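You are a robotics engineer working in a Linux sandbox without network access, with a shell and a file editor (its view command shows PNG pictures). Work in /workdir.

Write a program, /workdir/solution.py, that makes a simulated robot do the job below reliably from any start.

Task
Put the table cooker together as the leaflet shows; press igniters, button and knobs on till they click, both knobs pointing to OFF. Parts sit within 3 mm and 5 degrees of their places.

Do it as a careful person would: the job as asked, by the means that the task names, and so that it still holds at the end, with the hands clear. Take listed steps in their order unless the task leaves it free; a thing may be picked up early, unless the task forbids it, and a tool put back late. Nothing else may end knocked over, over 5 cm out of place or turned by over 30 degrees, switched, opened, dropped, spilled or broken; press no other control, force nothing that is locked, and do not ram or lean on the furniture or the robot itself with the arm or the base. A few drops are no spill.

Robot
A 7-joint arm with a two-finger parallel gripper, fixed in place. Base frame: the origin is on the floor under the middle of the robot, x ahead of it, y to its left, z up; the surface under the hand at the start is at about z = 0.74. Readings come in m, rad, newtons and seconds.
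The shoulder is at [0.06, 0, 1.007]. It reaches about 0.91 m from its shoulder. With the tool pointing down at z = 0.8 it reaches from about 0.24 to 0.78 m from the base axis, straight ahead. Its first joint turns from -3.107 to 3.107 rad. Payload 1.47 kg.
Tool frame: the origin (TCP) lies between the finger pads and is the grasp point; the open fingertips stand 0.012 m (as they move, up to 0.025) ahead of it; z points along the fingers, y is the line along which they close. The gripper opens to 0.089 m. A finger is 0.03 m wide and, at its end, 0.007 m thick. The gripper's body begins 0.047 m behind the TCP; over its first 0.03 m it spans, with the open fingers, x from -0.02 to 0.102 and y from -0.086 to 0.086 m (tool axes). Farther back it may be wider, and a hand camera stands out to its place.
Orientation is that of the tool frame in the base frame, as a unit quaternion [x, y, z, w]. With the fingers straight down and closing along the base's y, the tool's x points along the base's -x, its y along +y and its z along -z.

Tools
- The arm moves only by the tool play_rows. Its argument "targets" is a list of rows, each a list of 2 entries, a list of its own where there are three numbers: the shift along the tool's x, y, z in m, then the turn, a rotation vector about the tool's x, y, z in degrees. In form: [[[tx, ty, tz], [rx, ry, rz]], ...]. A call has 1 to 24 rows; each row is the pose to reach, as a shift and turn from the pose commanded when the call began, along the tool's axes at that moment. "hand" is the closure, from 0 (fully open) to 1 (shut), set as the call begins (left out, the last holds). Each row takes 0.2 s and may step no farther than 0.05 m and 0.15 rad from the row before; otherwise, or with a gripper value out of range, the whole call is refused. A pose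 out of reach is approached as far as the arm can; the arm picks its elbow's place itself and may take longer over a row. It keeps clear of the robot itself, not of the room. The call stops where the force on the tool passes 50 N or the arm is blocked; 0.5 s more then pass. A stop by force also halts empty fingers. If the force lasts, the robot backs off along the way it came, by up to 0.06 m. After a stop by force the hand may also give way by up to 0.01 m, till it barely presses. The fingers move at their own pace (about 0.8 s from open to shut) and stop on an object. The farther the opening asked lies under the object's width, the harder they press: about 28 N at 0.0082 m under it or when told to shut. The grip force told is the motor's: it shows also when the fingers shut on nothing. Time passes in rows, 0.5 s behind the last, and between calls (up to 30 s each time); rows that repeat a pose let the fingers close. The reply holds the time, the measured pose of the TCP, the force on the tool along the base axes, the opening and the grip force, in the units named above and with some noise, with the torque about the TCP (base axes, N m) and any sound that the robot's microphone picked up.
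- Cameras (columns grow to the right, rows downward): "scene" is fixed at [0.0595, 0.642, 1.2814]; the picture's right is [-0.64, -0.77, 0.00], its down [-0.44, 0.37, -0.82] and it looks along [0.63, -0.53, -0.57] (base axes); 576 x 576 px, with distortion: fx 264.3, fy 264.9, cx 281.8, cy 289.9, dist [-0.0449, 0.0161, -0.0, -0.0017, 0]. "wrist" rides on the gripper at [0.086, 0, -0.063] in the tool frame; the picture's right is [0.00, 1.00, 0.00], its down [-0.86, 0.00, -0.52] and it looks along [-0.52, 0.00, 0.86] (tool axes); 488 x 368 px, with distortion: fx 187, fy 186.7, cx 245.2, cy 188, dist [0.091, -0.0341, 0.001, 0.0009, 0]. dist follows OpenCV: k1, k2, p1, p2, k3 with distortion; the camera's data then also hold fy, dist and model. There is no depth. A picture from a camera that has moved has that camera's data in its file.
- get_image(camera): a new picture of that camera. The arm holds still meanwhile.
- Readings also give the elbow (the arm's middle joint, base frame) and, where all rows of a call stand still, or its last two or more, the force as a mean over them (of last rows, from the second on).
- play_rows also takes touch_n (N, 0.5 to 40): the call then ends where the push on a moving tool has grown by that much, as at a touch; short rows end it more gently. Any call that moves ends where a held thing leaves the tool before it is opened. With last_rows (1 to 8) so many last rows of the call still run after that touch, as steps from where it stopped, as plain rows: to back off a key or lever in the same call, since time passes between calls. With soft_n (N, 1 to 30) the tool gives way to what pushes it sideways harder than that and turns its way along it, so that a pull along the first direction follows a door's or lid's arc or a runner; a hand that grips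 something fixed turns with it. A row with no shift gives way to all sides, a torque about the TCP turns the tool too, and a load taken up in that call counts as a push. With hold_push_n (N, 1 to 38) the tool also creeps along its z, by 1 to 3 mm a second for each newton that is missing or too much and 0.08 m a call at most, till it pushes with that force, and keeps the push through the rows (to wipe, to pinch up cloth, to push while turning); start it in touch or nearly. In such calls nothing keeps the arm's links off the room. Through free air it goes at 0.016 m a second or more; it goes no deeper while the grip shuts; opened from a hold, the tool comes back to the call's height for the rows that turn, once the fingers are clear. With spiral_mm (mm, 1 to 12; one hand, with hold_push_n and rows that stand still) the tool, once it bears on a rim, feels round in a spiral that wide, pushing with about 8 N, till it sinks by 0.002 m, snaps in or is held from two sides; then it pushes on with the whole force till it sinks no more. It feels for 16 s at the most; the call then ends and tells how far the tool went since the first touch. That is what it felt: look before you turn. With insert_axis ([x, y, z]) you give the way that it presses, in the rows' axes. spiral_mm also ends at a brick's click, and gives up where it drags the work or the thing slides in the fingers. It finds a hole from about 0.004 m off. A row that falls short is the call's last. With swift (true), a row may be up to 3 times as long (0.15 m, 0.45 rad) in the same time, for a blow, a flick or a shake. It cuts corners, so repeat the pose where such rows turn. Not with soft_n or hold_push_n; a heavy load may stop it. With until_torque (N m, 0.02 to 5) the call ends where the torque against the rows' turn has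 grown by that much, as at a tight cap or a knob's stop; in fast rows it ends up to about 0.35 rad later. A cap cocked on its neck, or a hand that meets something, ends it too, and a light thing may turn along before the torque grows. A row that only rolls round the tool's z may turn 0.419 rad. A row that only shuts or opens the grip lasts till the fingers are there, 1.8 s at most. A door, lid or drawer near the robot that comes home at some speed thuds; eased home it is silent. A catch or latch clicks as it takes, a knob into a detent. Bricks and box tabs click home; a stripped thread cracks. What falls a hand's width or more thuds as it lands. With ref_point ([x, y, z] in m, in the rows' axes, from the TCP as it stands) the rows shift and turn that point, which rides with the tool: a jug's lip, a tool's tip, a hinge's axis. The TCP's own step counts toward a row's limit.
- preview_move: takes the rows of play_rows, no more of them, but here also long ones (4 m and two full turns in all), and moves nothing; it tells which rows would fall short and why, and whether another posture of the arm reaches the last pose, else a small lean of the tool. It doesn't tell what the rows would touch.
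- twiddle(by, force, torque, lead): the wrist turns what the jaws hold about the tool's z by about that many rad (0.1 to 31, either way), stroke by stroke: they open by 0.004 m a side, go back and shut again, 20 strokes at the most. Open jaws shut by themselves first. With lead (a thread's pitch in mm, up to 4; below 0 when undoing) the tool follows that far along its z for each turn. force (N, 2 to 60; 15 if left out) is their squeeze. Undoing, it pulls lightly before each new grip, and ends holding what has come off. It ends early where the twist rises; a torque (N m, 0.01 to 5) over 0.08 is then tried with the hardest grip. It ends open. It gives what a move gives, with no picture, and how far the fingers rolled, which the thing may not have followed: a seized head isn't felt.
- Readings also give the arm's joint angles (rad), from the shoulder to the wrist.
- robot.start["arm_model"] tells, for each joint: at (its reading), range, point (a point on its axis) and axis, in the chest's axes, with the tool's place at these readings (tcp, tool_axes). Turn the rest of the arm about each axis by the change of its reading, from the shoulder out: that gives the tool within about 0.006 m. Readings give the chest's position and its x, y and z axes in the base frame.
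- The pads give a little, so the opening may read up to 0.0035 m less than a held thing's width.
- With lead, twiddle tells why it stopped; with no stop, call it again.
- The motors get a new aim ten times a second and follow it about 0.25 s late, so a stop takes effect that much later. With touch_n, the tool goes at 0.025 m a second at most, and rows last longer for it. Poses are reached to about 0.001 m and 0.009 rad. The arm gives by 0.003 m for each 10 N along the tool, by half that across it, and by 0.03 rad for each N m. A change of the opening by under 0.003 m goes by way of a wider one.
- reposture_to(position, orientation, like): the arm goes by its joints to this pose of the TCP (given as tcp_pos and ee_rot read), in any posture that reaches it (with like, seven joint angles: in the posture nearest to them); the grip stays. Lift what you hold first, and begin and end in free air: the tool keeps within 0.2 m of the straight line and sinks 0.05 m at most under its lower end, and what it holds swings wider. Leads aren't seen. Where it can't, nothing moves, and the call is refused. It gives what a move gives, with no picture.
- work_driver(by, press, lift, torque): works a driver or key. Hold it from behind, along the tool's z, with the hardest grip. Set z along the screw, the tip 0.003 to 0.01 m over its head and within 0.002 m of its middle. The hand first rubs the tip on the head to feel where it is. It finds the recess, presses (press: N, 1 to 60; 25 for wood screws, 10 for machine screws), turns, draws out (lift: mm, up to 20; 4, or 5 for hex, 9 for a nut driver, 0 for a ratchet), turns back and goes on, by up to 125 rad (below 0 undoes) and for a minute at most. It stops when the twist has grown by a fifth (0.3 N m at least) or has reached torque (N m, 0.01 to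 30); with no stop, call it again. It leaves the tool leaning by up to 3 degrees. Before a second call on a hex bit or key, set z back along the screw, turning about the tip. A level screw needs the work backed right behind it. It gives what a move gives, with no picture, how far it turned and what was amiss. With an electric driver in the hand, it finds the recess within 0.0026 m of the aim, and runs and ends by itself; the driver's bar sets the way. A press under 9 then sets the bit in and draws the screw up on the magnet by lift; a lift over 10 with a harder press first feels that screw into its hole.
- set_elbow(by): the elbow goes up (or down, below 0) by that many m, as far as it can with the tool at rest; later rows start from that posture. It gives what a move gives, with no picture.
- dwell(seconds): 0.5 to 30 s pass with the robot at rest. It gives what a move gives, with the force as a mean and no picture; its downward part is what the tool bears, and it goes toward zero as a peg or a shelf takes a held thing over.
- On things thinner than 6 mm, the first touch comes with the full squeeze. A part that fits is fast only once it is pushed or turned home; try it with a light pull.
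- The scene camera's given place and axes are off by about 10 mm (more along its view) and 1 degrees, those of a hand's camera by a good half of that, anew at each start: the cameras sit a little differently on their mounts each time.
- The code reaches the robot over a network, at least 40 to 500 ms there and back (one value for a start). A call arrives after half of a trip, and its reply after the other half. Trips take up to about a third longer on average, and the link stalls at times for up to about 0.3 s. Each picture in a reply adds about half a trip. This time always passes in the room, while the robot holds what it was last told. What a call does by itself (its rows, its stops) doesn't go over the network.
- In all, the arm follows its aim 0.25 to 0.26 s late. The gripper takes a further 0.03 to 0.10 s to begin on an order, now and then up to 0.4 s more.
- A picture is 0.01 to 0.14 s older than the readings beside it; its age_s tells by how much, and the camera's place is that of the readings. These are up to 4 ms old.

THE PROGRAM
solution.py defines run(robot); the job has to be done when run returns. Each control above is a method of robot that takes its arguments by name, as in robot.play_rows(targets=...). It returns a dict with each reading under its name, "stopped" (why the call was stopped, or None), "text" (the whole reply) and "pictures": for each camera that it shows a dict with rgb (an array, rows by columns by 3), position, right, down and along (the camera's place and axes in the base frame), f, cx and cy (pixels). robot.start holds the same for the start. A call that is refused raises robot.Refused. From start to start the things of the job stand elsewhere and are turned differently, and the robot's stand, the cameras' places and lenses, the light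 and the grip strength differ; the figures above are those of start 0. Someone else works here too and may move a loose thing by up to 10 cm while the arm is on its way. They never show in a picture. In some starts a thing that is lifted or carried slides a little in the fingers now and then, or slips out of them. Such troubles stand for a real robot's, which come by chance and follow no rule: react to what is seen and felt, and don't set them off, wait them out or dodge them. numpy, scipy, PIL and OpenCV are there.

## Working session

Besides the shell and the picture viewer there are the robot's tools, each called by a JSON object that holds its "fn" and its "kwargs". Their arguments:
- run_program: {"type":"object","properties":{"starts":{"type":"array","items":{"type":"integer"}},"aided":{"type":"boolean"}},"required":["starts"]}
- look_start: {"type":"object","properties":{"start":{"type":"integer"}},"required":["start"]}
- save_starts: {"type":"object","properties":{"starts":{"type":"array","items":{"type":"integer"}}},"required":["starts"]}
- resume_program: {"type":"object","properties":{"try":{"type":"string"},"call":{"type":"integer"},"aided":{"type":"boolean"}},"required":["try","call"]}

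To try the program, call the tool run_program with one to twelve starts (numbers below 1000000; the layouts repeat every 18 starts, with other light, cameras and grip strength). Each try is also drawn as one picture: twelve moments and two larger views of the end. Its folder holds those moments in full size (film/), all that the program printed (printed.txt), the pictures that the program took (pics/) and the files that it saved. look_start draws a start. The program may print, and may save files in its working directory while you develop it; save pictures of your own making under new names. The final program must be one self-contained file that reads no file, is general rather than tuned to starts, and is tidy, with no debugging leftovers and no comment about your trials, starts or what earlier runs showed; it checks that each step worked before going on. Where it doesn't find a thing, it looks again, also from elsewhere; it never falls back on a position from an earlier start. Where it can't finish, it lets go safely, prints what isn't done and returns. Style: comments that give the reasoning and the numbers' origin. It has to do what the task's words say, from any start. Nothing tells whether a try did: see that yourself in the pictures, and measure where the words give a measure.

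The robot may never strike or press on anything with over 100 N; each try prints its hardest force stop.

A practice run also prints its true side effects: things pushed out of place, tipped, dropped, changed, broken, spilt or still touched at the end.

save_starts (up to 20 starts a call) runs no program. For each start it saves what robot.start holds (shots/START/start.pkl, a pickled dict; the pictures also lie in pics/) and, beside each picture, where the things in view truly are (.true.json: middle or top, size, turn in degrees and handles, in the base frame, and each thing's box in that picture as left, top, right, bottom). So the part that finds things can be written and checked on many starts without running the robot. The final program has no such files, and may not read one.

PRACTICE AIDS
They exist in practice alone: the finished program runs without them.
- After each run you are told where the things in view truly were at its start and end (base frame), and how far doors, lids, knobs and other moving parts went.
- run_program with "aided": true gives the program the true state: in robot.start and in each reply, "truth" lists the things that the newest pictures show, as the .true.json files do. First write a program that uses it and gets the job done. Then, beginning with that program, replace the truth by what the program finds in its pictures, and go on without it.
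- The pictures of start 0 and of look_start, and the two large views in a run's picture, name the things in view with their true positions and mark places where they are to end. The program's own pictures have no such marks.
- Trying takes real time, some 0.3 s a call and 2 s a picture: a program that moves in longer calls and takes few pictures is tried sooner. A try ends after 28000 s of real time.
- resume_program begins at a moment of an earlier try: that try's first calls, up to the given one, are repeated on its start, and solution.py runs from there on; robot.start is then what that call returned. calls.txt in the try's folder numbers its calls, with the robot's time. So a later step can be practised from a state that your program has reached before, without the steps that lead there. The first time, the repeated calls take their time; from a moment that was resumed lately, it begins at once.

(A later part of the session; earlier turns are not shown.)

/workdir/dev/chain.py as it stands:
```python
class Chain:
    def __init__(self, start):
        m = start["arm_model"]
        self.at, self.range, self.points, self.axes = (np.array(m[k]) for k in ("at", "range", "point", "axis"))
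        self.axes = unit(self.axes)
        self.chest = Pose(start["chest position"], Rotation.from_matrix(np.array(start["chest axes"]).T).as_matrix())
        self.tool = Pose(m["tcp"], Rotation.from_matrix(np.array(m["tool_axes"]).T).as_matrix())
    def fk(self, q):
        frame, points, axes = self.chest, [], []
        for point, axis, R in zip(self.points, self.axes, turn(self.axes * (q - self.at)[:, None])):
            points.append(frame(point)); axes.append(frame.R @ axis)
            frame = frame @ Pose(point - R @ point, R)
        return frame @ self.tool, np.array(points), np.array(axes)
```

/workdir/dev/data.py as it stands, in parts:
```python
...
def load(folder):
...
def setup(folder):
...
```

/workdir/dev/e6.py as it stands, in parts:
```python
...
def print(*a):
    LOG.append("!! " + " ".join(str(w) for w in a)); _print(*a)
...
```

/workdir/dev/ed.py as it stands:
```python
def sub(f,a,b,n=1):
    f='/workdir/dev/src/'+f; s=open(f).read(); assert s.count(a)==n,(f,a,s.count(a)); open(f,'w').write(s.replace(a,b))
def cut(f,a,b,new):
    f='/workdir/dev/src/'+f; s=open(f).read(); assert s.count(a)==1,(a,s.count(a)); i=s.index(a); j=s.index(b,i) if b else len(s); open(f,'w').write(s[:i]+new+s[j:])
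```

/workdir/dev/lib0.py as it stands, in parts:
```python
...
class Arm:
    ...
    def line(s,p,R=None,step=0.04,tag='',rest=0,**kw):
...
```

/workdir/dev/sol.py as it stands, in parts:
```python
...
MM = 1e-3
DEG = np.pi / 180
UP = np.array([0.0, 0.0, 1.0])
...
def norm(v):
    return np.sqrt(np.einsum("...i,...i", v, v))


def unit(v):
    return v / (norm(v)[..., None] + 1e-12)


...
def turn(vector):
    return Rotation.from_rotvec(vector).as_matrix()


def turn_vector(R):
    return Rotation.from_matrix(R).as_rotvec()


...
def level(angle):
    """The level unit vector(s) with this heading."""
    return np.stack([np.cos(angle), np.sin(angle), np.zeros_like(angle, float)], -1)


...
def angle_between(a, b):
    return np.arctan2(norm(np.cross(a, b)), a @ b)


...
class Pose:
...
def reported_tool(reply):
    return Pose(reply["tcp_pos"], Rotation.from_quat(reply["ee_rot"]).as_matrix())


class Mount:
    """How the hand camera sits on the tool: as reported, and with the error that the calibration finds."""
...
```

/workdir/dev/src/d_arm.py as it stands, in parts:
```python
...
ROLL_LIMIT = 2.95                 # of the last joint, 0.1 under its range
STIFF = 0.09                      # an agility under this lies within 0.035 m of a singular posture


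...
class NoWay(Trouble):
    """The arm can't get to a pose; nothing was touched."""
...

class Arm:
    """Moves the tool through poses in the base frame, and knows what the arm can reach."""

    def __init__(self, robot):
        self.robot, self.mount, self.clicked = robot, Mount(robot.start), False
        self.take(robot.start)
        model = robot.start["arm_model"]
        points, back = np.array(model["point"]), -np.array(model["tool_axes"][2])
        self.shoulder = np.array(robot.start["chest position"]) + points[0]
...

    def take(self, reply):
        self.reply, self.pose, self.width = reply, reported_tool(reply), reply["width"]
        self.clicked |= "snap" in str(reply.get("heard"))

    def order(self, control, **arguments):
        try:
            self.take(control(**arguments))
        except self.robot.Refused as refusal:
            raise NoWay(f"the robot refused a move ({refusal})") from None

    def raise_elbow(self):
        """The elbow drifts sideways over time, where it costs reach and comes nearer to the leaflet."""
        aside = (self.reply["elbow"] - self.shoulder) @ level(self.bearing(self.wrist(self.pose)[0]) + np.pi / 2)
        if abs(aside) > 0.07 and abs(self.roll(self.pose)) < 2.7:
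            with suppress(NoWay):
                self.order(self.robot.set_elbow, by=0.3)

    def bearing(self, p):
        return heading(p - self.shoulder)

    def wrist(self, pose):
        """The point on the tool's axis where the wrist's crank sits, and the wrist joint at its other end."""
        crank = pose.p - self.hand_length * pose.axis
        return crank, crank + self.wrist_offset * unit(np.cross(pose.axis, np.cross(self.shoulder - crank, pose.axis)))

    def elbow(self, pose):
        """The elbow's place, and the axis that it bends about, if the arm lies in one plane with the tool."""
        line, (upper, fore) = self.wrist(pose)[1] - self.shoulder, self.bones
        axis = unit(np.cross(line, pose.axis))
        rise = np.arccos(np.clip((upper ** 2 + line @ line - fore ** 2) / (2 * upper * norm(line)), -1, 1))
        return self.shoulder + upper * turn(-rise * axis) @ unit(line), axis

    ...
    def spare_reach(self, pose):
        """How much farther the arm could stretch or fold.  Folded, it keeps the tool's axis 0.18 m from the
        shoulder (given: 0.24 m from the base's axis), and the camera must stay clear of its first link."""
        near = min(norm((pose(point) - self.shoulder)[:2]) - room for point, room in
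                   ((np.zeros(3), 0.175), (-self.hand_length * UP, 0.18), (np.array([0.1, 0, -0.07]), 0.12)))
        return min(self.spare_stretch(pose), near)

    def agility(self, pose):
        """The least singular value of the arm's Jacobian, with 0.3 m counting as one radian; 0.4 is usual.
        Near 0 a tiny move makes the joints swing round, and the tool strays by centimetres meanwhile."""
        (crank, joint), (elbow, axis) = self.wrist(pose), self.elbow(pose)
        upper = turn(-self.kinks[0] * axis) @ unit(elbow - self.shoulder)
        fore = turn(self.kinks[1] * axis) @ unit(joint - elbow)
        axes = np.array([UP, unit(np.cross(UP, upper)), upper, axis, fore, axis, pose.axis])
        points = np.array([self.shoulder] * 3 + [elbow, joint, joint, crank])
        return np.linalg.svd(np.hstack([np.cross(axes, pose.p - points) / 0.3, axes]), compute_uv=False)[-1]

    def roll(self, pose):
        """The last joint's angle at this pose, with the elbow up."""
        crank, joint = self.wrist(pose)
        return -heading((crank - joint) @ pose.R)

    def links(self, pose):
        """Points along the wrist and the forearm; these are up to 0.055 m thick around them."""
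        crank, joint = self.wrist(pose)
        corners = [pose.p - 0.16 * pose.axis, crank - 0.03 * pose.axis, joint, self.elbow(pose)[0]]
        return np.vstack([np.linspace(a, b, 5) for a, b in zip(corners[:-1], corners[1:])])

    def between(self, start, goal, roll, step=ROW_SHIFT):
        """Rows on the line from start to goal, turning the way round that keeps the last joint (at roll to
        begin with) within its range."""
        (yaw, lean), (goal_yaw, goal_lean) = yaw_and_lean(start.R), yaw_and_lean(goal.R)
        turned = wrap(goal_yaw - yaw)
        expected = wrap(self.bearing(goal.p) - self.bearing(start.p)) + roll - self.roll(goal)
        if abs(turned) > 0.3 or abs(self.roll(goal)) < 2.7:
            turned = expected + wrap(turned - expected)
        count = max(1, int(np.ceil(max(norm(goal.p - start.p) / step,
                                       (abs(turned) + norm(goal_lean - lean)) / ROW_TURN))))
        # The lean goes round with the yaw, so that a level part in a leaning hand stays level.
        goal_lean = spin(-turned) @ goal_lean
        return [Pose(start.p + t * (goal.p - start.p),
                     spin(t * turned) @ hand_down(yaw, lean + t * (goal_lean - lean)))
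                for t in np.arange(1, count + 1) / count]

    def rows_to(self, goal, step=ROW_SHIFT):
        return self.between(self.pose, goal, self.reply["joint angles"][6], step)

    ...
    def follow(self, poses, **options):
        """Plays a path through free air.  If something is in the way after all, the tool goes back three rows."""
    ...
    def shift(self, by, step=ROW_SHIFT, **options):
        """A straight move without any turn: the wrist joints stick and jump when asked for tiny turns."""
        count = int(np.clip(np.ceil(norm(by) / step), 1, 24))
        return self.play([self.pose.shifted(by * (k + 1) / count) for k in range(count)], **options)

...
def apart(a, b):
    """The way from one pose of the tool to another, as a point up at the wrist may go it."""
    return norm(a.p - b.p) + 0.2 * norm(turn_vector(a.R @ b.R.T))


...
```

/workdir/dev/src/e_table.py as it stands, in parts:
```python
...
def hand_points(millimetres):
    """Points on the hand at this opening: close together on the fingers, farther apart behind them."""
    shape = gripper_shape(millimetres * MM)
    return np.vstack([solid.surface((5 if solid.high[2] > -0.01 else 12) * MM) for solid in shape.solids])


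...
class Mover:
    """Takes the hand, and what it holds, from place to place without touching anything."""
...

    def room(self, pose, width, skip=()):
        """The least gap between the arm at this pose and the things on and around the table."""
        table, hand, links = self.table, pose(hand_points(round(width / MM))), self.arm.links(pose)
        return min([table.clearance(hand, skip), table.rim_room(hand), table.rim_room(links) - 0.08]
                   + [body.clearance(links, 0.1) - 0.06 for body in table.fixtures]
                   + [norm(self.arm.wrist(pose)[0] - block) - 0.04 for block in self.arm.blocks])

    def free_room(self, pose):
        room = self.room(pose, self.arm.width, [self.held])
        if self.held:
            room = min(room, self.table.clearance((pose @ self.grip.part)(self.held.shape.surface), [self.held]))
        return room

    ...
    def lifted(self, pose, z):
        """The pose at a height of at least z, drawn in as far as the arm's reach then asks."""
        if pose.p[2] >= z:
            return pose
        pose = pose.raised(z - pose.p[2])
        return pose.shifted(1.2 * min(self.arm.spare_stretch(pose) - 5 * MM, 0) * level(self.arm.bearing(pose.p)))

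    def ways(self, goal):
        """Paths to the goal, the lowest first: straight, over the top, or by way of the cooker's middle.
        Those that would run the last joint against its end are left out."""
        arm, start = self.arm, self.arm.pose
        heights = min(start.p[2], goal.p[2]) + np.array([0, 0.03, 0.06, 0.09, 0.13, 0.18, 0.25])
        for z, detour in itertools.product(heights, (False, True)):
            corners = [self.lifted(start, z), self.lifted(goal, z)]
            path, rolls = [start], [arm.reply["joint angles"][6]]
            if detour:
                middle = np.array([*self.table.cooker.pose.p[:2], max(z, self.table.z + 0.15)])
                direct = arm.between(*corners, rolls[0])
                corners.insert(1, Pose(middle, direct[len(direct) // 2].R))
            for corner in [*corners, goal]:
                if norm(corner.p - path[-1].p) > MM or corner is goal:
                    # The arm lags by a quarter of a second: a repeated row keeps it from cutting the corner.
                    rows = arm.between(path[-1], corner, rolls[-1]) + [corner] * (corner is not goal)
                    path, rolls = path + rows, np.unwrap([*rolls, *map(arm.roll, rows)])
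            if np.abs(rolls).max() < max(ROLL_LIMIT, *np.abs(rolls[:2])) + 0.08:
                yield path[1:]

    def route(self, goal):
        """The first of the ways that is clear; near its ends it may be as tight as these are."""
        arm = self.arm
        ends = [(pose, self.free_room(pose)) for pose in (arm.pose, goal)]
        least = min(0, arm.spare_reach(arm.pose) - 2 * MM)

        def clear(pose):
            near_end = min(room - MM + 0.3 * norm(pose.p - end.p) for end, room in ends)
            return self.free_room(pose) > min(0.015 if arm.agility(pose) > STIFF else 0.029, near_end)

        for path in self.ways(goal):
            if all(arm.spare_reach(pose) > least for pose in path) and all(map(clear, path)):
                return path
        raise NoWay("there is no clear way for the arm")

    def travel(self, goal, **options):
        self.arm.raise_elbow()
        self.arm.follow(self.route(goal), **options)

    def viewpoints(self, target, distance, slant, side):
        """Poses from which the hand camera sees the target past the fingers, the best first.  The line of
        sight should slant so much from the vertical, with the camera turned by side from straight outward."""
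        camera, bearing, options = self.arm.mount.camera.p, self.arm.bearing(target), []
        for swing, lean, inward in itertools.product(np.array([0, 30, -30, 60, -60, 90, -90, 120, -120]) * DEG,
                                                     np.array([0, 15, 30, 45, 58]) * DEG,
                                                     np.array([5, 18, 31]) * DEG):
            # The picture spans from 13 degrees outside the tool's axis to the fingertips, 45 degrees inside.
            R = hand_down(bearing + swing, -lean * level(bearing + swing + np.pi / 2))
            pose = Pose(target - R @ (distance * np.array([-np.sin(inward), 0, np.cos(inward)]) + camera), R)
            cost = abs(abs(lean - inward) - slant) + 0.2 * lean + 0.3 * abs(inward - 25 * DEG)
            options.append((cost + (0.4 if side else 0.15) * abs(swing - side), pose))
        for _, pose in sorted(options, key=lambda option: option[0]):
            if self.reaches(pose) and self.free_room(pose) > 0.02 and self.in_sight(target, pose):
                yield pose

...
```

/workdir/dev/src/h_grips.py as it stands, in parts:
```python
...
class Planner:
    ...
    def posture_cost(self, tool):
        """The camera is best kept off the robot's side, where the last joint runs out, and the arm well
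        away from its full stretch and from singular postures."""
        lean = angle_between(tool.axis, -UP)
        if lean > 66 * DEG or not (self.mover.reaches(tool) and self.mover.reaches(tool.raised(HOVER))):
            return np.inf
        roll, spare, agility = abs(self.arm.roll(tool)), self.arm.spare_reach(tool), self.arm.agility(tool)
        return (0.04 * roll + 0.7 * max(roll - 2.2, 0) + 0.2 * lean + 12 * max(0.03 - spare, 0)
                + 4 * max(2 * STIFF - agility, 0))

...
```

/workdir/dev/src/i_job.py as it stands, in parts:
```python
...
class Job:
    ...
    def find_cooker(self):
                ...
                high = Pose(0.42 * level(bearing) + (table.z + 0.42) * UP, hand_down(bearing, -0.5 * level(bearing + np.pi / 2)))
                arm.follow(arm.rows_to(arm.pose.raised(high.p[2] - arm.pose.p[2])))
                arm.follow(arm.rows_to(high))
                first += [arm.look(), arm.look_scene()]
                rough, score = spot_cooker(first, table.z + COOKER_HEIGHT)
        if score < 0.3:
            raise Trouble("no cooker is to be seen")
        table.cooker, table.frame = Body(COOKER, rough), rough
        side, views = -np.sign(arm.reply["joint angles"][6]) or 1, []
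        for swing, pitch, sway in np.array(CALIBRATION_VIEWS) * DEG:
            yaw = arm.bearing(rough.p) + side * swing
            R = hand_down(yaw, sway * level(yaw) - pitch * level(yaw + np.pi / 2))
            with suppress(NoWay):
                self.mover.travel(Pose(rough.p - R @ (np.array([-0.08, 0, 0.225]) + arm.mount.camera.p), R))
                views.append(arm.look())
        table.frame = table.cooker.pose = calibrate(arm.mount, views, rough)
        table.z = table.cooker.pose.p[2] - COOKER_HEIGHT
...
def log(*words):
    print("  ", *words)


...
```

```bash
cd /workdir/dev; export OMP_NUM_THREADS=1 OPENBLAS_NUM_THREADS=1; cat > k2.py <<'E'
from k1 import *
import glob
def null(c,q):
    T,P,A=c.fk(q); J=np.hstack([np.cross(A,T.p-P),0.3*A]).T
    return np.linalg.svd(J)[2][-1],P[3][2],T
def fix(c,q,goal):
    for _ in range(2):
        T,P,A=c.fk(q); J=np.hstack([np.cross(A,T.p-P),0.3*A]).T
        q=q+J.T@np.linalg.solve(J@J.T+1e-4*np.eye(6),np.r_[goal.p-T.p,0.3*turn_vector(goal.R@T.R.T)])
    return q
def climb(c,q,by):
    n,z0,T=null(c,q); z=z0
    if (c.fk(q+0.01*n)[1][3][2]-z0)*by<0: n=-n
    for k in range(200):
        q2=fix(c,q+0.02*n,T); n2,z2,_=null(c,q2)
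        if (z2-z)*by<=0 or abs(z2-z0)>abs(by) or (q2<c.range[:,0]).any() or (q2>c.range[:,1]).any(): break
        q,z,n=q2,z2,n2*np.sign(n2@n)
    return q,z-z0
k=0
for run in ['015_start13','015_start3','013_start24','013_start31']:
    d=pickle.load(open(f'/workdir/runs/{run}/rec.pkl','rb')); c=Chain(d['start']); prev=d['start']; k=0
    for n,name,_,kw,r in d['states']:
        if r['joint angles'] is None: continue
        if name=='set_elbow' and k<16:
            q0,q1=np.array(prev['joint angles']),np.array(r['joint angles']); q,dz=climb(c,q0,kw['by']); k+=1
            print('%5.2f'%kw['by'],q0,'->',q1,'dz %.1f'%((r['elbow'][2]-prev['elbow'][2])/MM),'| sim',q[[0,2,4]],'%.1f'%(dz/MM),'| %.1fmm'%(norm(np.array(r['tcp_pos'])-prev['tcp_pos'])/MM))
        prev=r
E
python3 k2.py
```

```text
 0.01 [ 0.64 -0.74 -0.43  2.45 -0.29  1.39 -0.71] -> [ 0.54 -0.71 -0.36  2.46 -0.24  1.37 -0.77] dz 6.6 | sim [ 0.42 -0.28 -0.18] 9.8 | 0.6mm
 0.30 [ 0.27 -0.65 -0.01  2.6  -0.01  1.2   1.36] -> [ 0.27 -0.65 -0.01  2.59 -0.01  1.2   1.36] dz 3.1 | sim [0.26 0.   0.  ] 0.0 | 0.3mm
 0.01 [ 0.66 -0.4  -0.18  2.33 -0.08  1.21  0.52] -> [ 0.66 -0.4  -0.18  2.33 -0.08  1.2   0.52] dz 0.0 | sim [ 0.46 -0.01 -0.01] 0.8 | 0.3mm
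 0.01 [ 0.82 -0.74 -0.99  2.31 -0.43  1.02 -0.94] -> [ 0.8  -0.71 -0.98  2.31 -0.41  1.01 -0.96] dz 4.5 | sim [ 0.77 -0.96 -0.37] 9.5 | 0.0mm
 0.30 [ 0.55 -0.53 -0.19  2.38 -0.1   1.28  0.41] -> [ 0.55 -0.53 -0.19  2.38 -0.1   1.28  0.41] dz 0.0 | sim [ 0.33 -0.   -0.01] 1.5 | 0.2mm
 0.30 [ 0.31 -0.03 -0.3   2.05 -0.02  1.11  1.82] -> [ 0.31 -0.03 -0.3   2.05 -0.02  1.11  1.82] dz 0.0 | sim [ 0.06 -0.04 -0.01] 0.0 | 0.1mm
 0.01 [ 0.76 -0.57 -0.14  2.44 -0.07  1.27  0.25] -> [ 0.77 -0.56 -0.14  2.43 -0.07  1.27  0.25] dz -1.5 | sim [ 0.6 -0.   0. ] 0.9 | 1.7mm
 0.01 [ 2.63 -0.93 -1.52  1.5  -0.93  1.65 -1.38] -> [ 2.63 -0.9  -1.55  1.5  -0.9   1.62 -1.39] dz 3.8 | sim [ 2.63 -1.57 -0.88] 9.9 | 0.4mm
 0.30 [ 1.14 -0.7  -0.83  2.25 -0.5   1.44  0.14] -> [ 0.62 -0.48 -0.47  2.27 -0.23  1.32 -0.13] dz 33.6 | sim [ 0.04  0.   -0.  ] 42.3 | 0.3mm
-0.01 [ 0.81 -0.74 -0.44  2.71 -0.52  0.66  0.72] -> [ 0.9  -0.76 -0.52  2.7  -0.61  0.7   0.79] dz -4.6 | sim [ 0.94 -0.55 -0.66] -9.7 | 0.4mm
 0.30 [ 0.7  -0.16 -0.85  2.06 -0.3   1.11  0.56] -> [ 0.7  -0.16 -0.85  2.06 -0.3   1.11  0.55] dz 0.0 | sim [-0.21  0.   -0.16] 2.1 | 0.1mm
-0.01 [ 0.83 -0.11 -0.54  2.06 -0.08  0.88  0.45] -> [ 1.47 -0.23 -1.12  2.05 -0.29  0.91  0.6 ] dz -7.6 | sim [ 1.57 -1.19 -0.37] -9.7 | 1.0mm
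 0.30 [ 0.72 -1.11 -0.75  2.46 -0.66  1.64  1.02] -> [-0.06 -0.73 -0.3   2.51 -0.21  1.35  0.51] dz 83.2 | sim [-0.45 -0.   -0.  ] 92.9 | 0.3mm
 0.30 [ 0.4  -0.31 -0.34  2.51 -0.24  0.39 -1.55] -> [ 0.4  -0.31 -0.34  2.51 -0.24  0.4  -1.55] dz 0.0 | sim [ 0.07 -0.   -0.  ] 1.5 | 0.6mm
-0.01 [-0.2   0.19 -0.29  1.68  0.06  1.29  0.14] -> [ 0.36  0.29 -0.95  1.67  0.25  1.31  0.01] dz -9.6 | sim [ 0.45 -1.08  0.31] -9.6 | 0.6mm
 0.30 [ 1.38 -0.03 -0.68  2.04 -0.02  1.13 -1.18] -> [ 1.38 -0.03 -0.68  2.04 -0.02  1.13 -1.19] dz 2.4 | sim [ 0.74 -0.04  0.  ] 0.1 | 0.3mm
 0.30 [-0.08 -0.81 -0.35  2.61 -0.26  1.32  0.39] -> [-0.17 -0.79 -0.28  2.61 -0.2   1.3   0.33] dz 4.7 | sim [-0.54  0.    0.01] 11.8 | 0.1mm
 0.01 [-0.25 -0.64 -0.19  2.46 -0.12  1.31 -0.26] -> [-0.25 -0.64 -0.19  2.46 -0.12  1.31 -0.26] dz 2.6 | sim [-0.48 -0.   -0.01] 2.2 | 0.3mm
 0.01 [-0.42  0.1  -0.5   1.93  0.05  1.12  0.08] -> [-0.42  0.1  -0.5   1.93  0.05  1.13  0.09] dz -1.2 | sim [-0.9   0.   -0.01] 0.3 | 1.7mm
 0.01 [-0.22  0.13 -0.19  1.72  0.03  1.29  0.11] -> [-0.22  0.13 -0.19  1.72  0.03  1.29  0.11] dz 0.0 | sim [-0.4  0.   0. ] 0.1 | 0.0mm
-0.01 [-0.07 -0.34 -0.12  2.27 -0.13  1.   -0.1 ] -> [ 0.39 -0.39 -0.52  2.26 -0.32  1.03  0.05] dz -4.4 | sim [ 0.54 -0.65 -0.4 ] -9.7 | 0.2mm
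 0.30 [ 0.58  0.04 -0.25  1.81  0.02  1.29  0.4 ] -> [ 0.58  0.04 -0.25  1.81  0.02  1.29  0.4 ] dz 0.1 | sim [0.33 0.   0.01] 0.0 | 0.5mm
 0.01 [ 0.11  0.01 -0.97  2.04  0.07  0.73  0.25] -> [ 0.12  0.01 -0.97  2.04  0.07  0.73  0.26] dz -0.7 | sim [-1.12  0.26  0.06] 0.0 | 1.1mm
-0.01 [ 0.03  0.02 -0.92  2.02  0.41  0.92  0.04] -> [ 0.58  0.23 -1.55  2.    0.66  1.02 -0.12] dz -6.4 | sim [ 0.57 -1.56  0.7 ] -9.9 | 0.5mm
 0.30 [-0.12 -0.2  -0.19  2.52 -0.15  0.1   0.15] -> [-0.12 -0.2  -0.19  2.52 -0.16  0.1   0.15] dz 0.0 | sim [-0.29  0.    0.02] 0.2 | 0.9mm
 0.30 [-0.32 -0.98  0.02  2.74  0.46  1.26  1.11] -> [-0.32 -0.98  0.02  2.74  0.46  1.26  1.11] dz 0.0 | sim [-0.32  0.02  0.46] 0.0 | 0.3mm
 0.30 [-0.02 -0.61  0.12  2.48  0.1   1.03  0.28] -> [-0.02 -0.61  0.12  2.48  0.1   1.03  0.28] dz 0.6 | sim [0.13 0.   0.01] 0.8 | 0.0mm
 0.30 [-0.89 -0.2   0.04  2.66 -0.02 -0.17 -0.37] -> [-0.9  -0.21  0.05  2.67 -0.02 -0.17 -0.36] dz -1.7 | sim [-1.06  0.02 -1.  ] 0.1 | 1.6mm
 0.30 [-1.25 -0.15  0.49  2.13  0.12  1.1   0.55] -> [-1.25 -0.16  0.49  2.14  0.12  1.1   0.55] dz 4.6 | sim [-0.74 -0.    0.04] 0.8 | 0.9mm
 0.01 [-0.96  0.21  0.03  1.76 -0.01  1.18  1.69] -> [-0.96  0.21  0.03  1.76 -0.01  1.18  1.69] dz 0.0 | sim [-0.94 -0.    0.  ] 0.0 | 0.0mm
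 0.01 [-0.85 -0.65  0.38  2.69 -0.41  0.56  1.2 ] -> [-0.73 -0.63  0.26  2.68 -0.54  0.59  1.29] dz 6.3 | sim [-0.41 -0.03 -0.79] 9.6 | 0.3mm
-0.01 [ 0.1  -0.45  0.75  2.57  2.4   0.14 -0.43] -> [ 0.02 -0.49  0.83  2.59  2.33  0.17 -0.32] dz -8.0 | sim [-0.02  0.88  2.29] -9.9 | 0.6mm
 0.30 [ 1.06 -0.76 -1.2   2.21 -0.72  1.33 -2.04] -> [ 0.51 -0.3  -0.85  2.26 -0.26  1.1  -2.42] dz 63.2 | sim [-0.4  -0.01 -0.  ] 72.5 | 1.0mm
 0.30 [ 0.17 -0.97  0.56  2.94  0.64  0.91 -0.48] -> [ 0.5  -0.87  0.21  2.96  0.24  0.78 -0.18] dz 27.7 | sim [ 0.69 -0.    0.  ] 28.6 | 0.8mm
 0.30 [ 0.05 -1.1  -0.42  2.97 -0.13  1.16 -1.27] -> [-0.12 -1.04 -0.26  2.97  0.04  1.16 -1.42] dz 18.1 | sim [-0.4   0.02  0.3 ] 23.1 | 0.3mm
 0.30 [-2.54 -0.55  1.65  2.35  0.73  0.89 -0.53] -> [-2.67 -0.2   1.82  2.39  0.29  0.72 -0.22] dz 36.9 | sim [-3.05  2.2   0.1 ] 41.8 | 0.1mm
 0.30 [-2.62 -0.53  1.85  2.22  0.67  0.89  0.7 ] -> [-2.87 -0.29  2.14  2.25  0.35  0.77  0.93] dz 23.0 | sim [-3.05  2.32  0.24] 30.8 | 1.0mm
 0.30 [-2.88 -0.65  1.91  2.08  0.77  0.97 -0.08] -> [-3.04 -0.47  2.12  2.1   0.53  0.85  0.08] dz 29.0 | sim [-3.05  2.14  0.52] 28.9 | 0.0mm
 0.30 [-1.37 -0.32  1.15  2.46  0.39  0.85 -0.51] -> [-1.23 -0.25  1.01  2.47  0.28  0.82 -0.43] dz 6.0 | sim [-0.21  0.   -0.  ] 12.3 | 0.5mm
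 0.30 [-0.32  0.7   1.    1.93 -0.73  0.94 -0.58] -> [ 0.15  0.46  0.45  1.96 -0.28  0.78 -0.87] dz 34.3 | sim [ 0.56 -0.    0.  ] 40.3 | 0.3mm
 0.30 [-2.59  0.43  1.48  2.71 -2.96  0.73  2.59] -> [-2.43  0.12  1.41  2.7  -3.04  0.7   2.96] dz 27.3 | sim [-2.27  1.28 -3.05] 27.2 | 0.5mm
 0.30 [-0.31  1.34 -1.71  1.59 -1.8  -1.65  3.06] -> [-0.31  1.34 -1.71  1.59 -1.8  -1.65  3.06] dz 0.4 | sim [-0.31 -1.71 -1.8 ] 0.0 | 0.2mm
 0.30 [-0.3   1.33 -1.71  1.61 -1.8  -1.65  3.05] -> [-0.3   1.34 -1.71  1.61 -1.8  -1.65  3.05] dz 0.0 | sim [-0.3  -1.71 -1.8 ] 0.0 | 0.1mm
 0.30 [-0.17  1.46 -1.83  1.76 -1.71 -1.65  3.06] -> [-0.17  1.46 -1.83  1.76 -1.71 -1.65  3.06] dz -2.3 | sim [-0.17 -1.83 -1.71] 0.0 | 0.2mm
 0.30 [-0.18  1.45 -1.83  1.76 -1.71 -1.66  3.05] -> [-0.18  1.45 -1.83  1.76 -1.71 -1.66  3.05] dz 0.0 | sim [-0.18 -1.83 -1.71] 0.0 | 0.0mm
 0.30 [-0.18  1.45 -1.83  1.75 -1.72 -1.66  3.05] -> [-0.18  1.45 -1.83  1.75 -1.71 -1.66  3.05] dz 0.0 | sim [-0.18 -1.83 -1.72] 0.0 | 0.0mm
 0.30 [-0.12  1.5  -1.87  1.82 -1.69 -1.65  3.06] -> [-0.12  1.5  -1.87  1.82 -1.69 -1.65  3.06] dz -2.9 | sim [-0.12 -1.87 -1.69] 0.0 | 0.5mm
 0.30 [-0.14  1.48 -1.87  1.81 -1.7  -1.66  3.05] -> [-0.14  1.48 -1.87  1.81 -1.7  -1.66  3.05] dz 0.0 | sim [-0.14 -1.87 -1.7 ] 0.0 | 0.0mm
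 0.30 [-1.5  -1.21  1.32  1.77  1.16  1.72  1.9 ] -> [-2.44 -0.16  2.94  1.86  0.04  1.12  2.6 ] dz 167.1 | sim [-2.53  3.04  0.01] 165.7 | 0.9mm
 0.30 [-1.84  0.55  2.12  2.62 -0.24  0.44 -0.58] -> [-2.25  0.36  2.56  2.61  0.34  0.45 -1.  ] dz 27.2 | sim [-2.72  3.04  0.64] 31.2 | 0.2mm
 0.30 [-1.97 -1.06  2.31  1.11  0.97  0.77 -0.43] -> [-2.21 -0.91  2.8   1.16  0.41  0.6  -0.21] dz 29.6 | sim [-2.36  3.04  0.12] 33.6 | 0.6mm
 0.30 [-1.96  0.83  2.61  2.88 -0.55  0.82  0.4 ] -> [-2.21  0.76  2.88  2.91 -0.27  0.74  0.19] dz 18.7 | sim [-2.36  3.05 -0.09] 19.9 | 0.2mm
 0.30 [-2.44  1.1   2.68  2.87 -0.42  1.34  0.42] -> [-2.81  1.    2.99  2.89 -0.14  1.25  0.14] dz 30.7 | sim [-2.88  3.05 -0.08] 27.9 | 0.3mm
 0.30 [-2.83  1.16  2.38  2.92 -0.87  1.12  0.65] -> [-3.04  1.02  2.56  2.94 -0.66  0.96  0.48] dz 39.8 | sim [-3.05  2.56 -0.66] 40.1 | 0.8mm
 0.30 [-2.28  0.43  2.08  2.5  -0.62  0.68  0.45] -> [-2.63  0.29  2.43  2.53 -0.33  0.59  0.24] dz 8.8 | sim [-3.05  2.84 -0.12] 19.9 | 0.6mm
 0.30 [-2.67 -0.47  2.4   1.81  0.47  0.75 -0.3 ] -> [-2.77 -0.43  2.53  1.82  0.37  0.72 -0.23] dz 4.7 | sim [-3.05  2.85  0.17] 10.8 | 0.6mm
 0.30 [-1.51 -0.51  2.42  1.91  0.43  0.88 -0.29] -> [-1.65 -0.46  2.58  1.92  0.32  0.85 -0.22] dz 11.9 | sim [-2.08  3.05  0.05] 13.5 | 0.2mm
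 0.30 [-1.54 -0.65  2.44  1.75  0.52  0.94  0.74] -> [-1.87 -0.55  2.84  1.77  0.21  0.86  0.94] dz 19.7 | sim [-2.05  3.05  0.06] 18.8 | 0.7mm
 0.30 [-1.71 -0.48  2.25  1.89  0.45  0.98  0.34] -> [-2.31 -0.33  2.93  1.91  0.09  0.91  0.58] dz 15.9 | sim [-2.42  3.05  0.04] 16.6 | 1.4mm
 0.30 [-2.76  0.53  1.96  2.76 -0.75  0.75 -0.54] -> [-2.91  0.41  2.13  2.79 -0.57  0.67 -0.67] dz 19.2 | sim [-3.05  2.28 -0.45] 24.2 | 0.8mm
 0.30 [-2.85  0.79  2.08  2.87 -0.87  0.94  0.63] -> [-3.    0.65  2.23  2.89 -0.71  0.82  0.51] dz 32.3 | sim [-3.05  2.28 -0.66] 32.8 | 0.4mm
 0.30 [-2.76  0.45  2.06  2.77 -0.63  0.7   1.55] -> [-2.85  0.39  2.17  2.78 -0.53  0.66  1.48] dz 9.8 | sim [-3.05  2.39 -0.37] 15.5 | 0.3mm
 0.30 [-2.66  0.63  1.95  2.71 -0.8   0.87  0.47] -> [-3.    0.38  2.31  2.75 -0.45  0.7   0.21] dz 35.5 | sim [-3.05  2.36 -0.41] 38.7 | 0.6mm
```

```bash
cd /workdir/dev; export OMP_NUM_THREADS=1 OPENBLAS_NUM_THREADS=1; cat > /tmp/p1.py <<'E'
from ed import *
cut('d_arm.py','class Arm:','    def take(self, reply):','''def jacobian(points, axes, tcp):
    """How the tool shifts and turns with each joint, from the joints' points and axes."""
    return np.hstack([np.cross(axes, tcp - points), LEVER * axes]).T


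def twist(angles):
    """How far the upper arm or the forearm is rolled.  Past a quarter turn the arm is on its way into a
    mirrored posture, where its joints soon run against their ends."""
    return max(abs(angles[2]), abs(angles[4]))


class Joints:
    """Foretells the joint angles along a path, from the robot's own model of its arm."""

    def __init__(self, start):
        model = start["arm_model"]
        self.at, self.axes = np.array(model["at"]), unit(np.array(model["axis"]))
        self.points, self.tool = np.array(model["point"]) + start["chest position"], reported_tool(start)
        self.limits = np.array(model["range"]).T + [[0.04], [-0.04]]

    def place(self, angles):
        """The tool's pose at these angles, a point on each joint's axis, and those axes."""
        frame, points, axes = Pose(), [], []
        for point, axis, R in zip(self.points, self.axes, turn(self.axes * (angles - self.at)[:, None])):
            points.append(frame(point))
            axes.append(frame.R @ axis)
            frame = frame @ Pose(point - R @ point, R)
        return frame @ self.tool, np.array(points), np.array(axes)

    def trace(self, angles, poses):
        """The angles at each of the poses in turn, or None if the arm would fall short or swing round.
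        The robot goes from row to row with the least motion of its joints."""
        postures = [angles]
        for goal in poses:
            for _ in range(6):
                tool, points, axes = self.place(angles)
                error = np.concatenate([goal.p - tool.p, LEVER * turn_vector(goal.R @ tool.R.T)])
                if norm(error) < 2 * MM:
                    break
                J = jacobian(points, axes, tool.p)
                angles = np.clip(angles + J.T @ np.linalg.solve(J @ J.T + 1e-4 * np.eye(6), error), *self.limits)
            if norm(error) > 2 * MM or np.abs(angles - postures[-1]).max() > SWING:
                return None
            postures.append(angles)
        return postures[1:]


class Arm:
    """Moves the tool through poses in the base frame, and knows what the arm can reach."""

    def __init__(self, robot):
        self.robot, self.mount, self.joints, self.clicked = robot, Mount(robot.start), Joints(robot.start), False
        self.take(robot.start)
        points, back = self.joints.points, -self.pose.axis
        self.shoulder, wrist = points[0], points[5] - self.pose.p
        self.hand_length, self.wrist_offset = wrist @ back, norm(np.cross(wrist, back))
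        bones = points[3] - points[1], points[5] - points[3]
        self.bones = [norm(bone) for bone in bones]
        self.kinks = [angle_between(bone, self.joints.axes[joint]) for bone, joint in zip(bones, (2, 4))]
        self.blocks = []  # where the wrist was when something held the arm up

''')
sub('d_arm.py','''        self.reply, self.pose, self.width = reply, reported_tool(reply), reply["width"]
''','''        self.reply, self.pose = reply, reported_tool(reply)
        self.width, self.angles = reply["width"], np.array(reply["joint angles"])
''')
sub('d_arm.py','''STIFF = 0.09                      # an agility under this lies within 0.035 m of a singular posture
''','''LEVER = 0.3                       # a turn of the tool counts as much as the shift of a point this far from it
STIFF = 0.027                     # an agility under this lies within 0.035 m of a singular posture
SWING = 0.45                      # the most that a joint may turn in a row; it does 0.25 in the row's time
''')
cut('d_arm.py','    def raise_elbow(self):','    def bearing(self, p):','''    def raise_elbow(self):
        """The elbow drifts sideways over time, where it costs reach.  Raising it takes the twist out of the
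        upper arm, unless that is near a quarter turn, from where it would go on to a half turn."""
        aside = (self.reply["elbow"] - self.shoulder) @ level(self.bearing(self.wrist(self.pose)[0]) + np.pi / 2)
        if abs(aside) > 0.07 and abs(self.angles[2]) < 1.3 and abs(self.roll(self.pose)) < 2.7:
            with suppress(NoWay):
                self.order(self.robot.set_elbow, by=0.3)

    def reposture(self, angles):
        pose = self.joints.place(angles)[0]
        self.order(self.robot.reposture_to, position=pose.p.tolist(), like=angles.tolist(),
                   orientation=Rotation.from_matrix(pose.R).as_quat().tolist())

''')
sub('d_arm.py','''        """The least singular value of the arm's Jacobian, with 0.3 m counting as one radian; 0.4 is usual.
        Near 0 a tiny move makes the joints swing round, and the tool strays by centimetres meanwhile."""''','''        """The least singular value of the arm's Jacobian; 0.12 is usual.  Near 0 a tiny move makes the
        joints swing round, and the tool strays by centimetres meanwhile."""''')
sub('d_arm.py','''np.linalg.svd(np.hstack([np.cross(axes, pose.p - points) / 0.3, axes]), compute_uv=False)[-1]''','''np.linalg.svd(jacobian(points, axes, pose.p), compute_uv=False)[-1]''')
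cut('d_arm.py','    def links(self, pose):','    def between(','''    def links(self, pose, angles=None):
        """Points along the wrist and the forearm; these are up to 0.055 m thick around them."""
        crank, joint = self.wrist(pose)
        forearm = [joint, self.elbow(pose)[0]] if angles is None else self.joints.place(angles)[1][[5, 3]]
        corners = [pose.p - 0.16 * pose.axis, crank - 0.03 * pose.axis, *forearm]
        return np.vstack([np.linspace(a, b, 5) for a, b in zip(corners[:-1], corners[1:])])

''')
sub('d_arm.py','self.between(self.pose, goal, self.reply["joint angles"][6], step)','self.between(self.pose, goal, self.angles[6], step)')
sub('h_grips.py','4 * max(2 * STIFF - agility, 0)','13 * max(2 * STIFF - agility, 0)')
sub('i_job.py','np.sign(arm.reply["joint angles"][6])','np.sign(arm.angles[6])')
sub('e_table.py','''    def room(self, pose, width, skip=()):
        """The least gap between the arm at this pose and the things on and around the table."""
        table, hand, links = self.table, pose(hand_points(round(width / MM))), self.arm.links(pose)''','''    def room(self, pose, width, skip=(), angles=None):
        """The least gap between the arm at this pose and the things on and around the table."""
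        table, hand, links = self.table, pose(hand_points(round(width / MM))), self.arm.links(pose, angles)''')
sub('e_table.py','''    def free_room(self, pose):
        room = self.room(pose, self.arm.width, [self.held])''','''    def free_room(self, pose, angles=None):
        room = self.room(pose, self.arm.width, [self.held], angles)''')
cut('e_table.py','    def ways(self, goal):','    def viewpoints(','''    def ways(self, goal):
        """The corners of ways to the goal, the lowest first: straight, over the top, by way of the cooker's
        middle, or by way of a place farther out, where the hand can lean over without the wrist flipping."""
        arm, start = self.arm, self.arm.pose
        for z in min(start.p[2], goal.p[2]) + np.array([0, 0.03, 0.06, 0.09, 0.13, 0.18, 0.25]):
            first, last = self.lifted(start, z), self.lifted(goal, z)
            yield first, last, goal
            direct = arm.between(first, last, arm.angles[6])
            middle = np.array([*self.table.cooker.pose.p[:2], max(z, self.table.z + 0.15)])
            yield first, Pose(middle, direct[len(direct) // 2].R), last, goal
            if max(angle_between(pose.axis, -UP) for pose in (start, goal)) > 25 * DEG:
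                leaning = max((first, last), key=lambda pose: pose.axis[2])
                out = 0.12 * level(arm.bearing(leaning.p))
                yield first, Pose(leaning.p + out, first.R), Pose(leaning.p + out, last.R), last, goal

    def rows_through(self, corners):
        """The rows through these corners and the joint angles at each, or nothing if the arm can't follow."""
        arm = self.arm
        path, postures = [arm.pose], [arm.angles]
        for corner in corners:
            if apart(corner, path[-1]) > MM or corner is corners[-1]:
                # The arm lags by a quarter of a second: a repeated row keeps it from cutting the corner.
                rows = arm.between(path[-1], corner, postures[-1][6]) + [corner] * (corner is not corners[-1])
                if not (traced := arm.joints.trace(postures[-1], rows)):
                    return [], []
                path, postures = path + rows, postures + traced
        return path[1:], postures[1:]

    def route(self, goal, most_twist=1.9):
        """The first of the ways that is clear; near its ends it may be as tight as these are."""
        arm = self.arm
        start_room, least = self.free_room(arm.pose, arm.angles), min(0, arm.spare_reach(arm.pose) - 2 * MM)
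        for corners in self.ways(goal):
            path, postures = self.rows_through(corners)
            if not path or twist(postures[-1]) > most_twist or min(map(arm.spare_reach, path)) < least:
                continue
            ends = (arm.pose, start_room), (goal, max(self.free_room(goal, postures[-1]), 0))
            # Where a joint turns fast, the tool strays from its line.
            margins = 0.015 + 0.07 * np.maximum(np.abs(np.diff([arm.angles, *postures], axis=0)).max(1) - 0.25, 0)
            if all(self.free_room(pose, angles) > min(margin, *(room - MM + 0.3 * norm(pose.p - end.p) for end, room in ends))
                   for pose, angles, margin in zip(path, postures, margins)):
                return path
        raise NoWay("there is no clear way for the arm")

    def untwist(self):
        """Brings the arm back to its plain posture, which the robot does by a wide swing of its own choosing.
        So it is done 0.25 m over the table's near side, as far as the hand can get there."""
        arm = self.arm
        plain = np.array([arm.bearing(self.table.cooker.pose.p), -0.5, 0, 2.4, 0, 1.0, 0])
        try:
            arm.follow(self.route(arm.joints.place(plain)[0], np.inf))
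        except NoWay:
            arm.shift(self.lifted(arm.pose, self.table.z + 0.3).p - arm.pose.p, 0.02, touch_n=8)
        log("untwist", np.round(arm.angles, 1))
        arm.reposture(plain)
        log("untwisted", np.round(arm.angles, 1))

    def travel(self, goal, **options):
        """The arm is untwisted if it finds no way otherwise, and with an empty hand already as a precaution."""
        arm = self.arm
        arm.raise_elbow()
        if not self.held and (abs(arm.angles[2]) > 1.1 or abs(arm.angles[4]) > 1.6):
            self.untwist()
        try:
            path = self.route(goal)
        except NoWay:
            if twist(arm.angles) < 0.5:
                raise
            self.untwist()
            path = self.route(goal)
        arm.follow(path, **options)

''')
E
PYTHONPATH=. python3 /tmp/p1.py; python3 mk.py; cat > k3.py <<'E'
from data import *
np.set_printoptions(precision=2,suppress=True,linewidth=200)
d,mount,views,table,T=setup('/workdir/runs/013_start24')
class Rb: start=d['start']
arm=Arm(Rb); arm.mount=mount; mover=Mover(arm,table)
print(arm.hand_length,arm.wrist_offset,arm.bones,np.array(arm.kinks)/DEG,arm.shoulder)
p=arm.joints.place(np.array([0,-0.5,0,2.4,0,1.0,0]))[0]; print(p.p,p.axis,arm.agility(p))
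S={c:r for c,_,_,_,r in d['states'] if r['joint angles'] is not None}
for a,b in ((94,96),(134,135),(33,35),(35,37),(192,194),(199,204)):
    while a not in S: a-=1
    while b not in S: b-=1
    arm.take(S[a]); goal=reported_tool(S[b]); print(a,b,arm.angles,'real',np.array(S[b]['joint angles']))
    rows=arm.rows_to(goal); q=arm.angles; out=[]
    import sol; sol.SWING=9
    tr=arm.joints.trace(q,rows); print('  direct',tr and (tr[-1],np.abs(np.diff([q,*tr],axis=0)).max()))
    sol.SWING=0.45; t=time.time()
    for k,c in enumerate(mover.ways(goal)):
        path,post=mover.rows_through(c); print('  ',k,len(c),len(path),post and (post[-1],round(np.abs(np.diff([q,*post],axis=0)).max(),2)))
        if k>7: break
    print(time.time()-t)
E
python3 k3.py
```

```text
0.2467999999999999 0.0763236529524105 [np.float64(0.29765417853609916), np.float64(0.35109480201222004)] [10.17 12.75] [0.06 0.   1.01]
[ 0.45 -0.    1.03] [ 0.24  0.   -0.97] 0.14159082545193996
94 96 [-0.62  0.24 -0.38  2.24  0.14  0.68  0.95] real [-1.6   0.09  0.6   2.69 -3.06  0.74  3.05]
  direct None
   0 3 0 []
   1 4 0 []
   2 5 27 (array([ 0.06,  1.08, -1.05,  2.77, -0.11, -1.35,  0.96]), np.float64(0.18))
   3 3 0 []
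   4 4 0 []
   5 5 30 (array([ 0.09,  1.13, -1.08,  2.77, -0.12, -1.36,  1.02]), np.float64(0.18))
   6 3 0 []
   7 4 0 []
   8 5 32 (array([ 0.15,  1.25, -1.15,  2.76, -0.14, -1.37,  1.16]), np.float64(0.2))
0.4395163059234619
134 135 [-0.41  0.9  -1.    1.59 -2.32 -1.12  3.05] real [-1.45  0.06  0.45  2.6  -3.07  0.49  3.06]
  direct None
   0 3 0 []
   1 4 0 []
   2 5 0 []
   3 3 0 []
   4 4 0 []
   5 5 0 []
   6 3 0 []
   7 4 0 []
   8 5 0 []
0.08642339706420898
33 35 [-0.76  0.95  0.13  0.86 -0.12  1.08  0.04] real [-1.98  0.35  0.78  2.36  0.59  0.52 -1.95]
  direct (array([-2.08,  0.39,  0.87,  2.37,  0.5 ,  0.5 , -1.9 ]), np.float64(0.36770512124033405))
   0 3 12 (array([-2.08,  0.39,  0.87,  2.37,  0.5 ,  0.5 , -1.9 ]), np.float64(0.37))
   1 4 20 (array([-0.95,  0.27, -0.27,  2.32,  0.99,  0.73, -2.22]), np.float64(0.38))
   2 5 25 (array([-2.24,  0.47,  1.02,  2.39,  0.3 ,  0.46, -1.75]), np.float64(0.3))
   3 3 13 (array([-1.96,  0.34,  0.76,  2.37,  0.61,  0.53, -1.97]), np.float64(0.36))
   4 4 21 (array([-0.94,  0.27, -0.28,  2.32,  0.99,  0.73, -2.22]), np.float64(0.38))
   5 5 26 (array([-2.08,  0.39,  0.88,  2.37,  0.5 ,  0.5 , -1.89]), np.float64(0.29))
   6 3 14 (array([-1.85,  0.31,  0.65,  2.36,  0.68,  0.55, -2.02]), np.float64(0.36))
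   7 4 22 (array([-0.94,  0.27, -0.28,  2.32,  0.99,  0.73, -2.22]), np.float64(0.38))
   8 5 27 (array([-1.9 ,  0.33,  0.7 ,  2.36,  0.65,  0.54, -1.99]), np.float64(0.29))
0.36586475372314453
35 37 [-1.98  0.35  0.78  2.36  0.59  0.52 -1.95] real [-2.54 -0.55  1.65  2.35  0.73  0.89 -0.53]
  direct (array([-1.5 ,  0.06,  0.64,  2.4 , -0.07,  0.7 ,  0.05]), np.float64(0.20191919096590416))
   0 3 15 (array([-1.5 ,  0.06,  0.64,  2.4 , -0.07,  0.7 ,  0.05]), np.float64(0.2))
   1 4 17 (array([-2.55, -0.46,  1.67,  2.37,  0.64,  0.84, -0.47]), np.float64(0.19))
   2 5 25 (array([-0.86,  0.05,  0.01,  2.4 , -0.01,  0.7 ,  0.01]), np.float64(0.16))
   3 3 17 (array([-1.68,  0.07,  0.82,  2.4 , -0.09,  0.7 ,  0.07]), np.float64(0.19))
   4 4 19 (array([-2.55, -0.52,  1.66,  2.35,  0.7 ,  0.87, -0.51]), np.float64(0.2))
   5 5 27 (array([-1.01,  0.05,  0.15,  2.4 , -0.02,  0.7 ,  0.02]), np.float64(0.16))
   6 3 19 (array([-1.97,  0.11,  1.12,  2.4 , -0.16,  0.7 ,  0.12]), np.float64(0.17))
   7 4 21 (array([-2.54, -0.56,  1.65,  2.35,  0.74,  0.9 , -0.54]), np.float64(0.18))
   8 5 29 (array([-1.15,  0.05,  0.29,  2.4 , -0.03,  0.7 ,  0.02]), np.float64(0.16))
0.3492910861968994
191 193 [-0.97  0.22 -0.03  2.24  0.01  0.68  1.04] real [-0.55  0.69 -0.53  2.77 -0.17 -1.4   0.32]
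  direct None
   0 3 0 []
   1 4 0 []
   2 5 28 (array([ 0.12,  1.47, -1.23,  2.72, -0.19, -1.56,  1.32]), np.float64(0.42))
   3 3 0 []
   4 4 0 []
   5 5 0 []
   6 3 0 []
   7 4 0 []
   8 5 0 []
0.4132051467895508
199 203 [-0.58  0.94 -0.42  2.66 -0.02 -1.51  0.37] real [-1.08  1.12  0.48  0.82  2.94 -1.66 -2.58]
  direct (array([-0.3 ,  0.55, -0.75,  1.74,  0.48,  1.48,  0.09]), np.float64(0.22858852828809983))
   0 3 17 (array([-0.3 ,  0.55, -0.75,  1.74,  0.48,  1.48,  0.09]), np.float64(0.23))
   1 4 0 []
   2 5 27 (array([-1.24,  0.45,  0.37,  1.76,  0.03,  1.37,  0.43]), np.float64(0.19))
   3 3 19 (array([-0.16,  0.64, -0.94,  1.72,  0.59,  1.54,  0.01]), np.float64(0.38))
   4 4 0 []
   5 5 28 (array([-1.22,  0.45,  0.36,  1.76,  0.04,  1.37,  0.42]), np.float64(0.24))
   6 3 0 []
   7 4 0 []
   8 5 29 (array([-1.2 ,  0.45,  0.33,  1.76,  0.05,  1.37,  0.41]), np.float64(0.25))
0.33866095542907715
```

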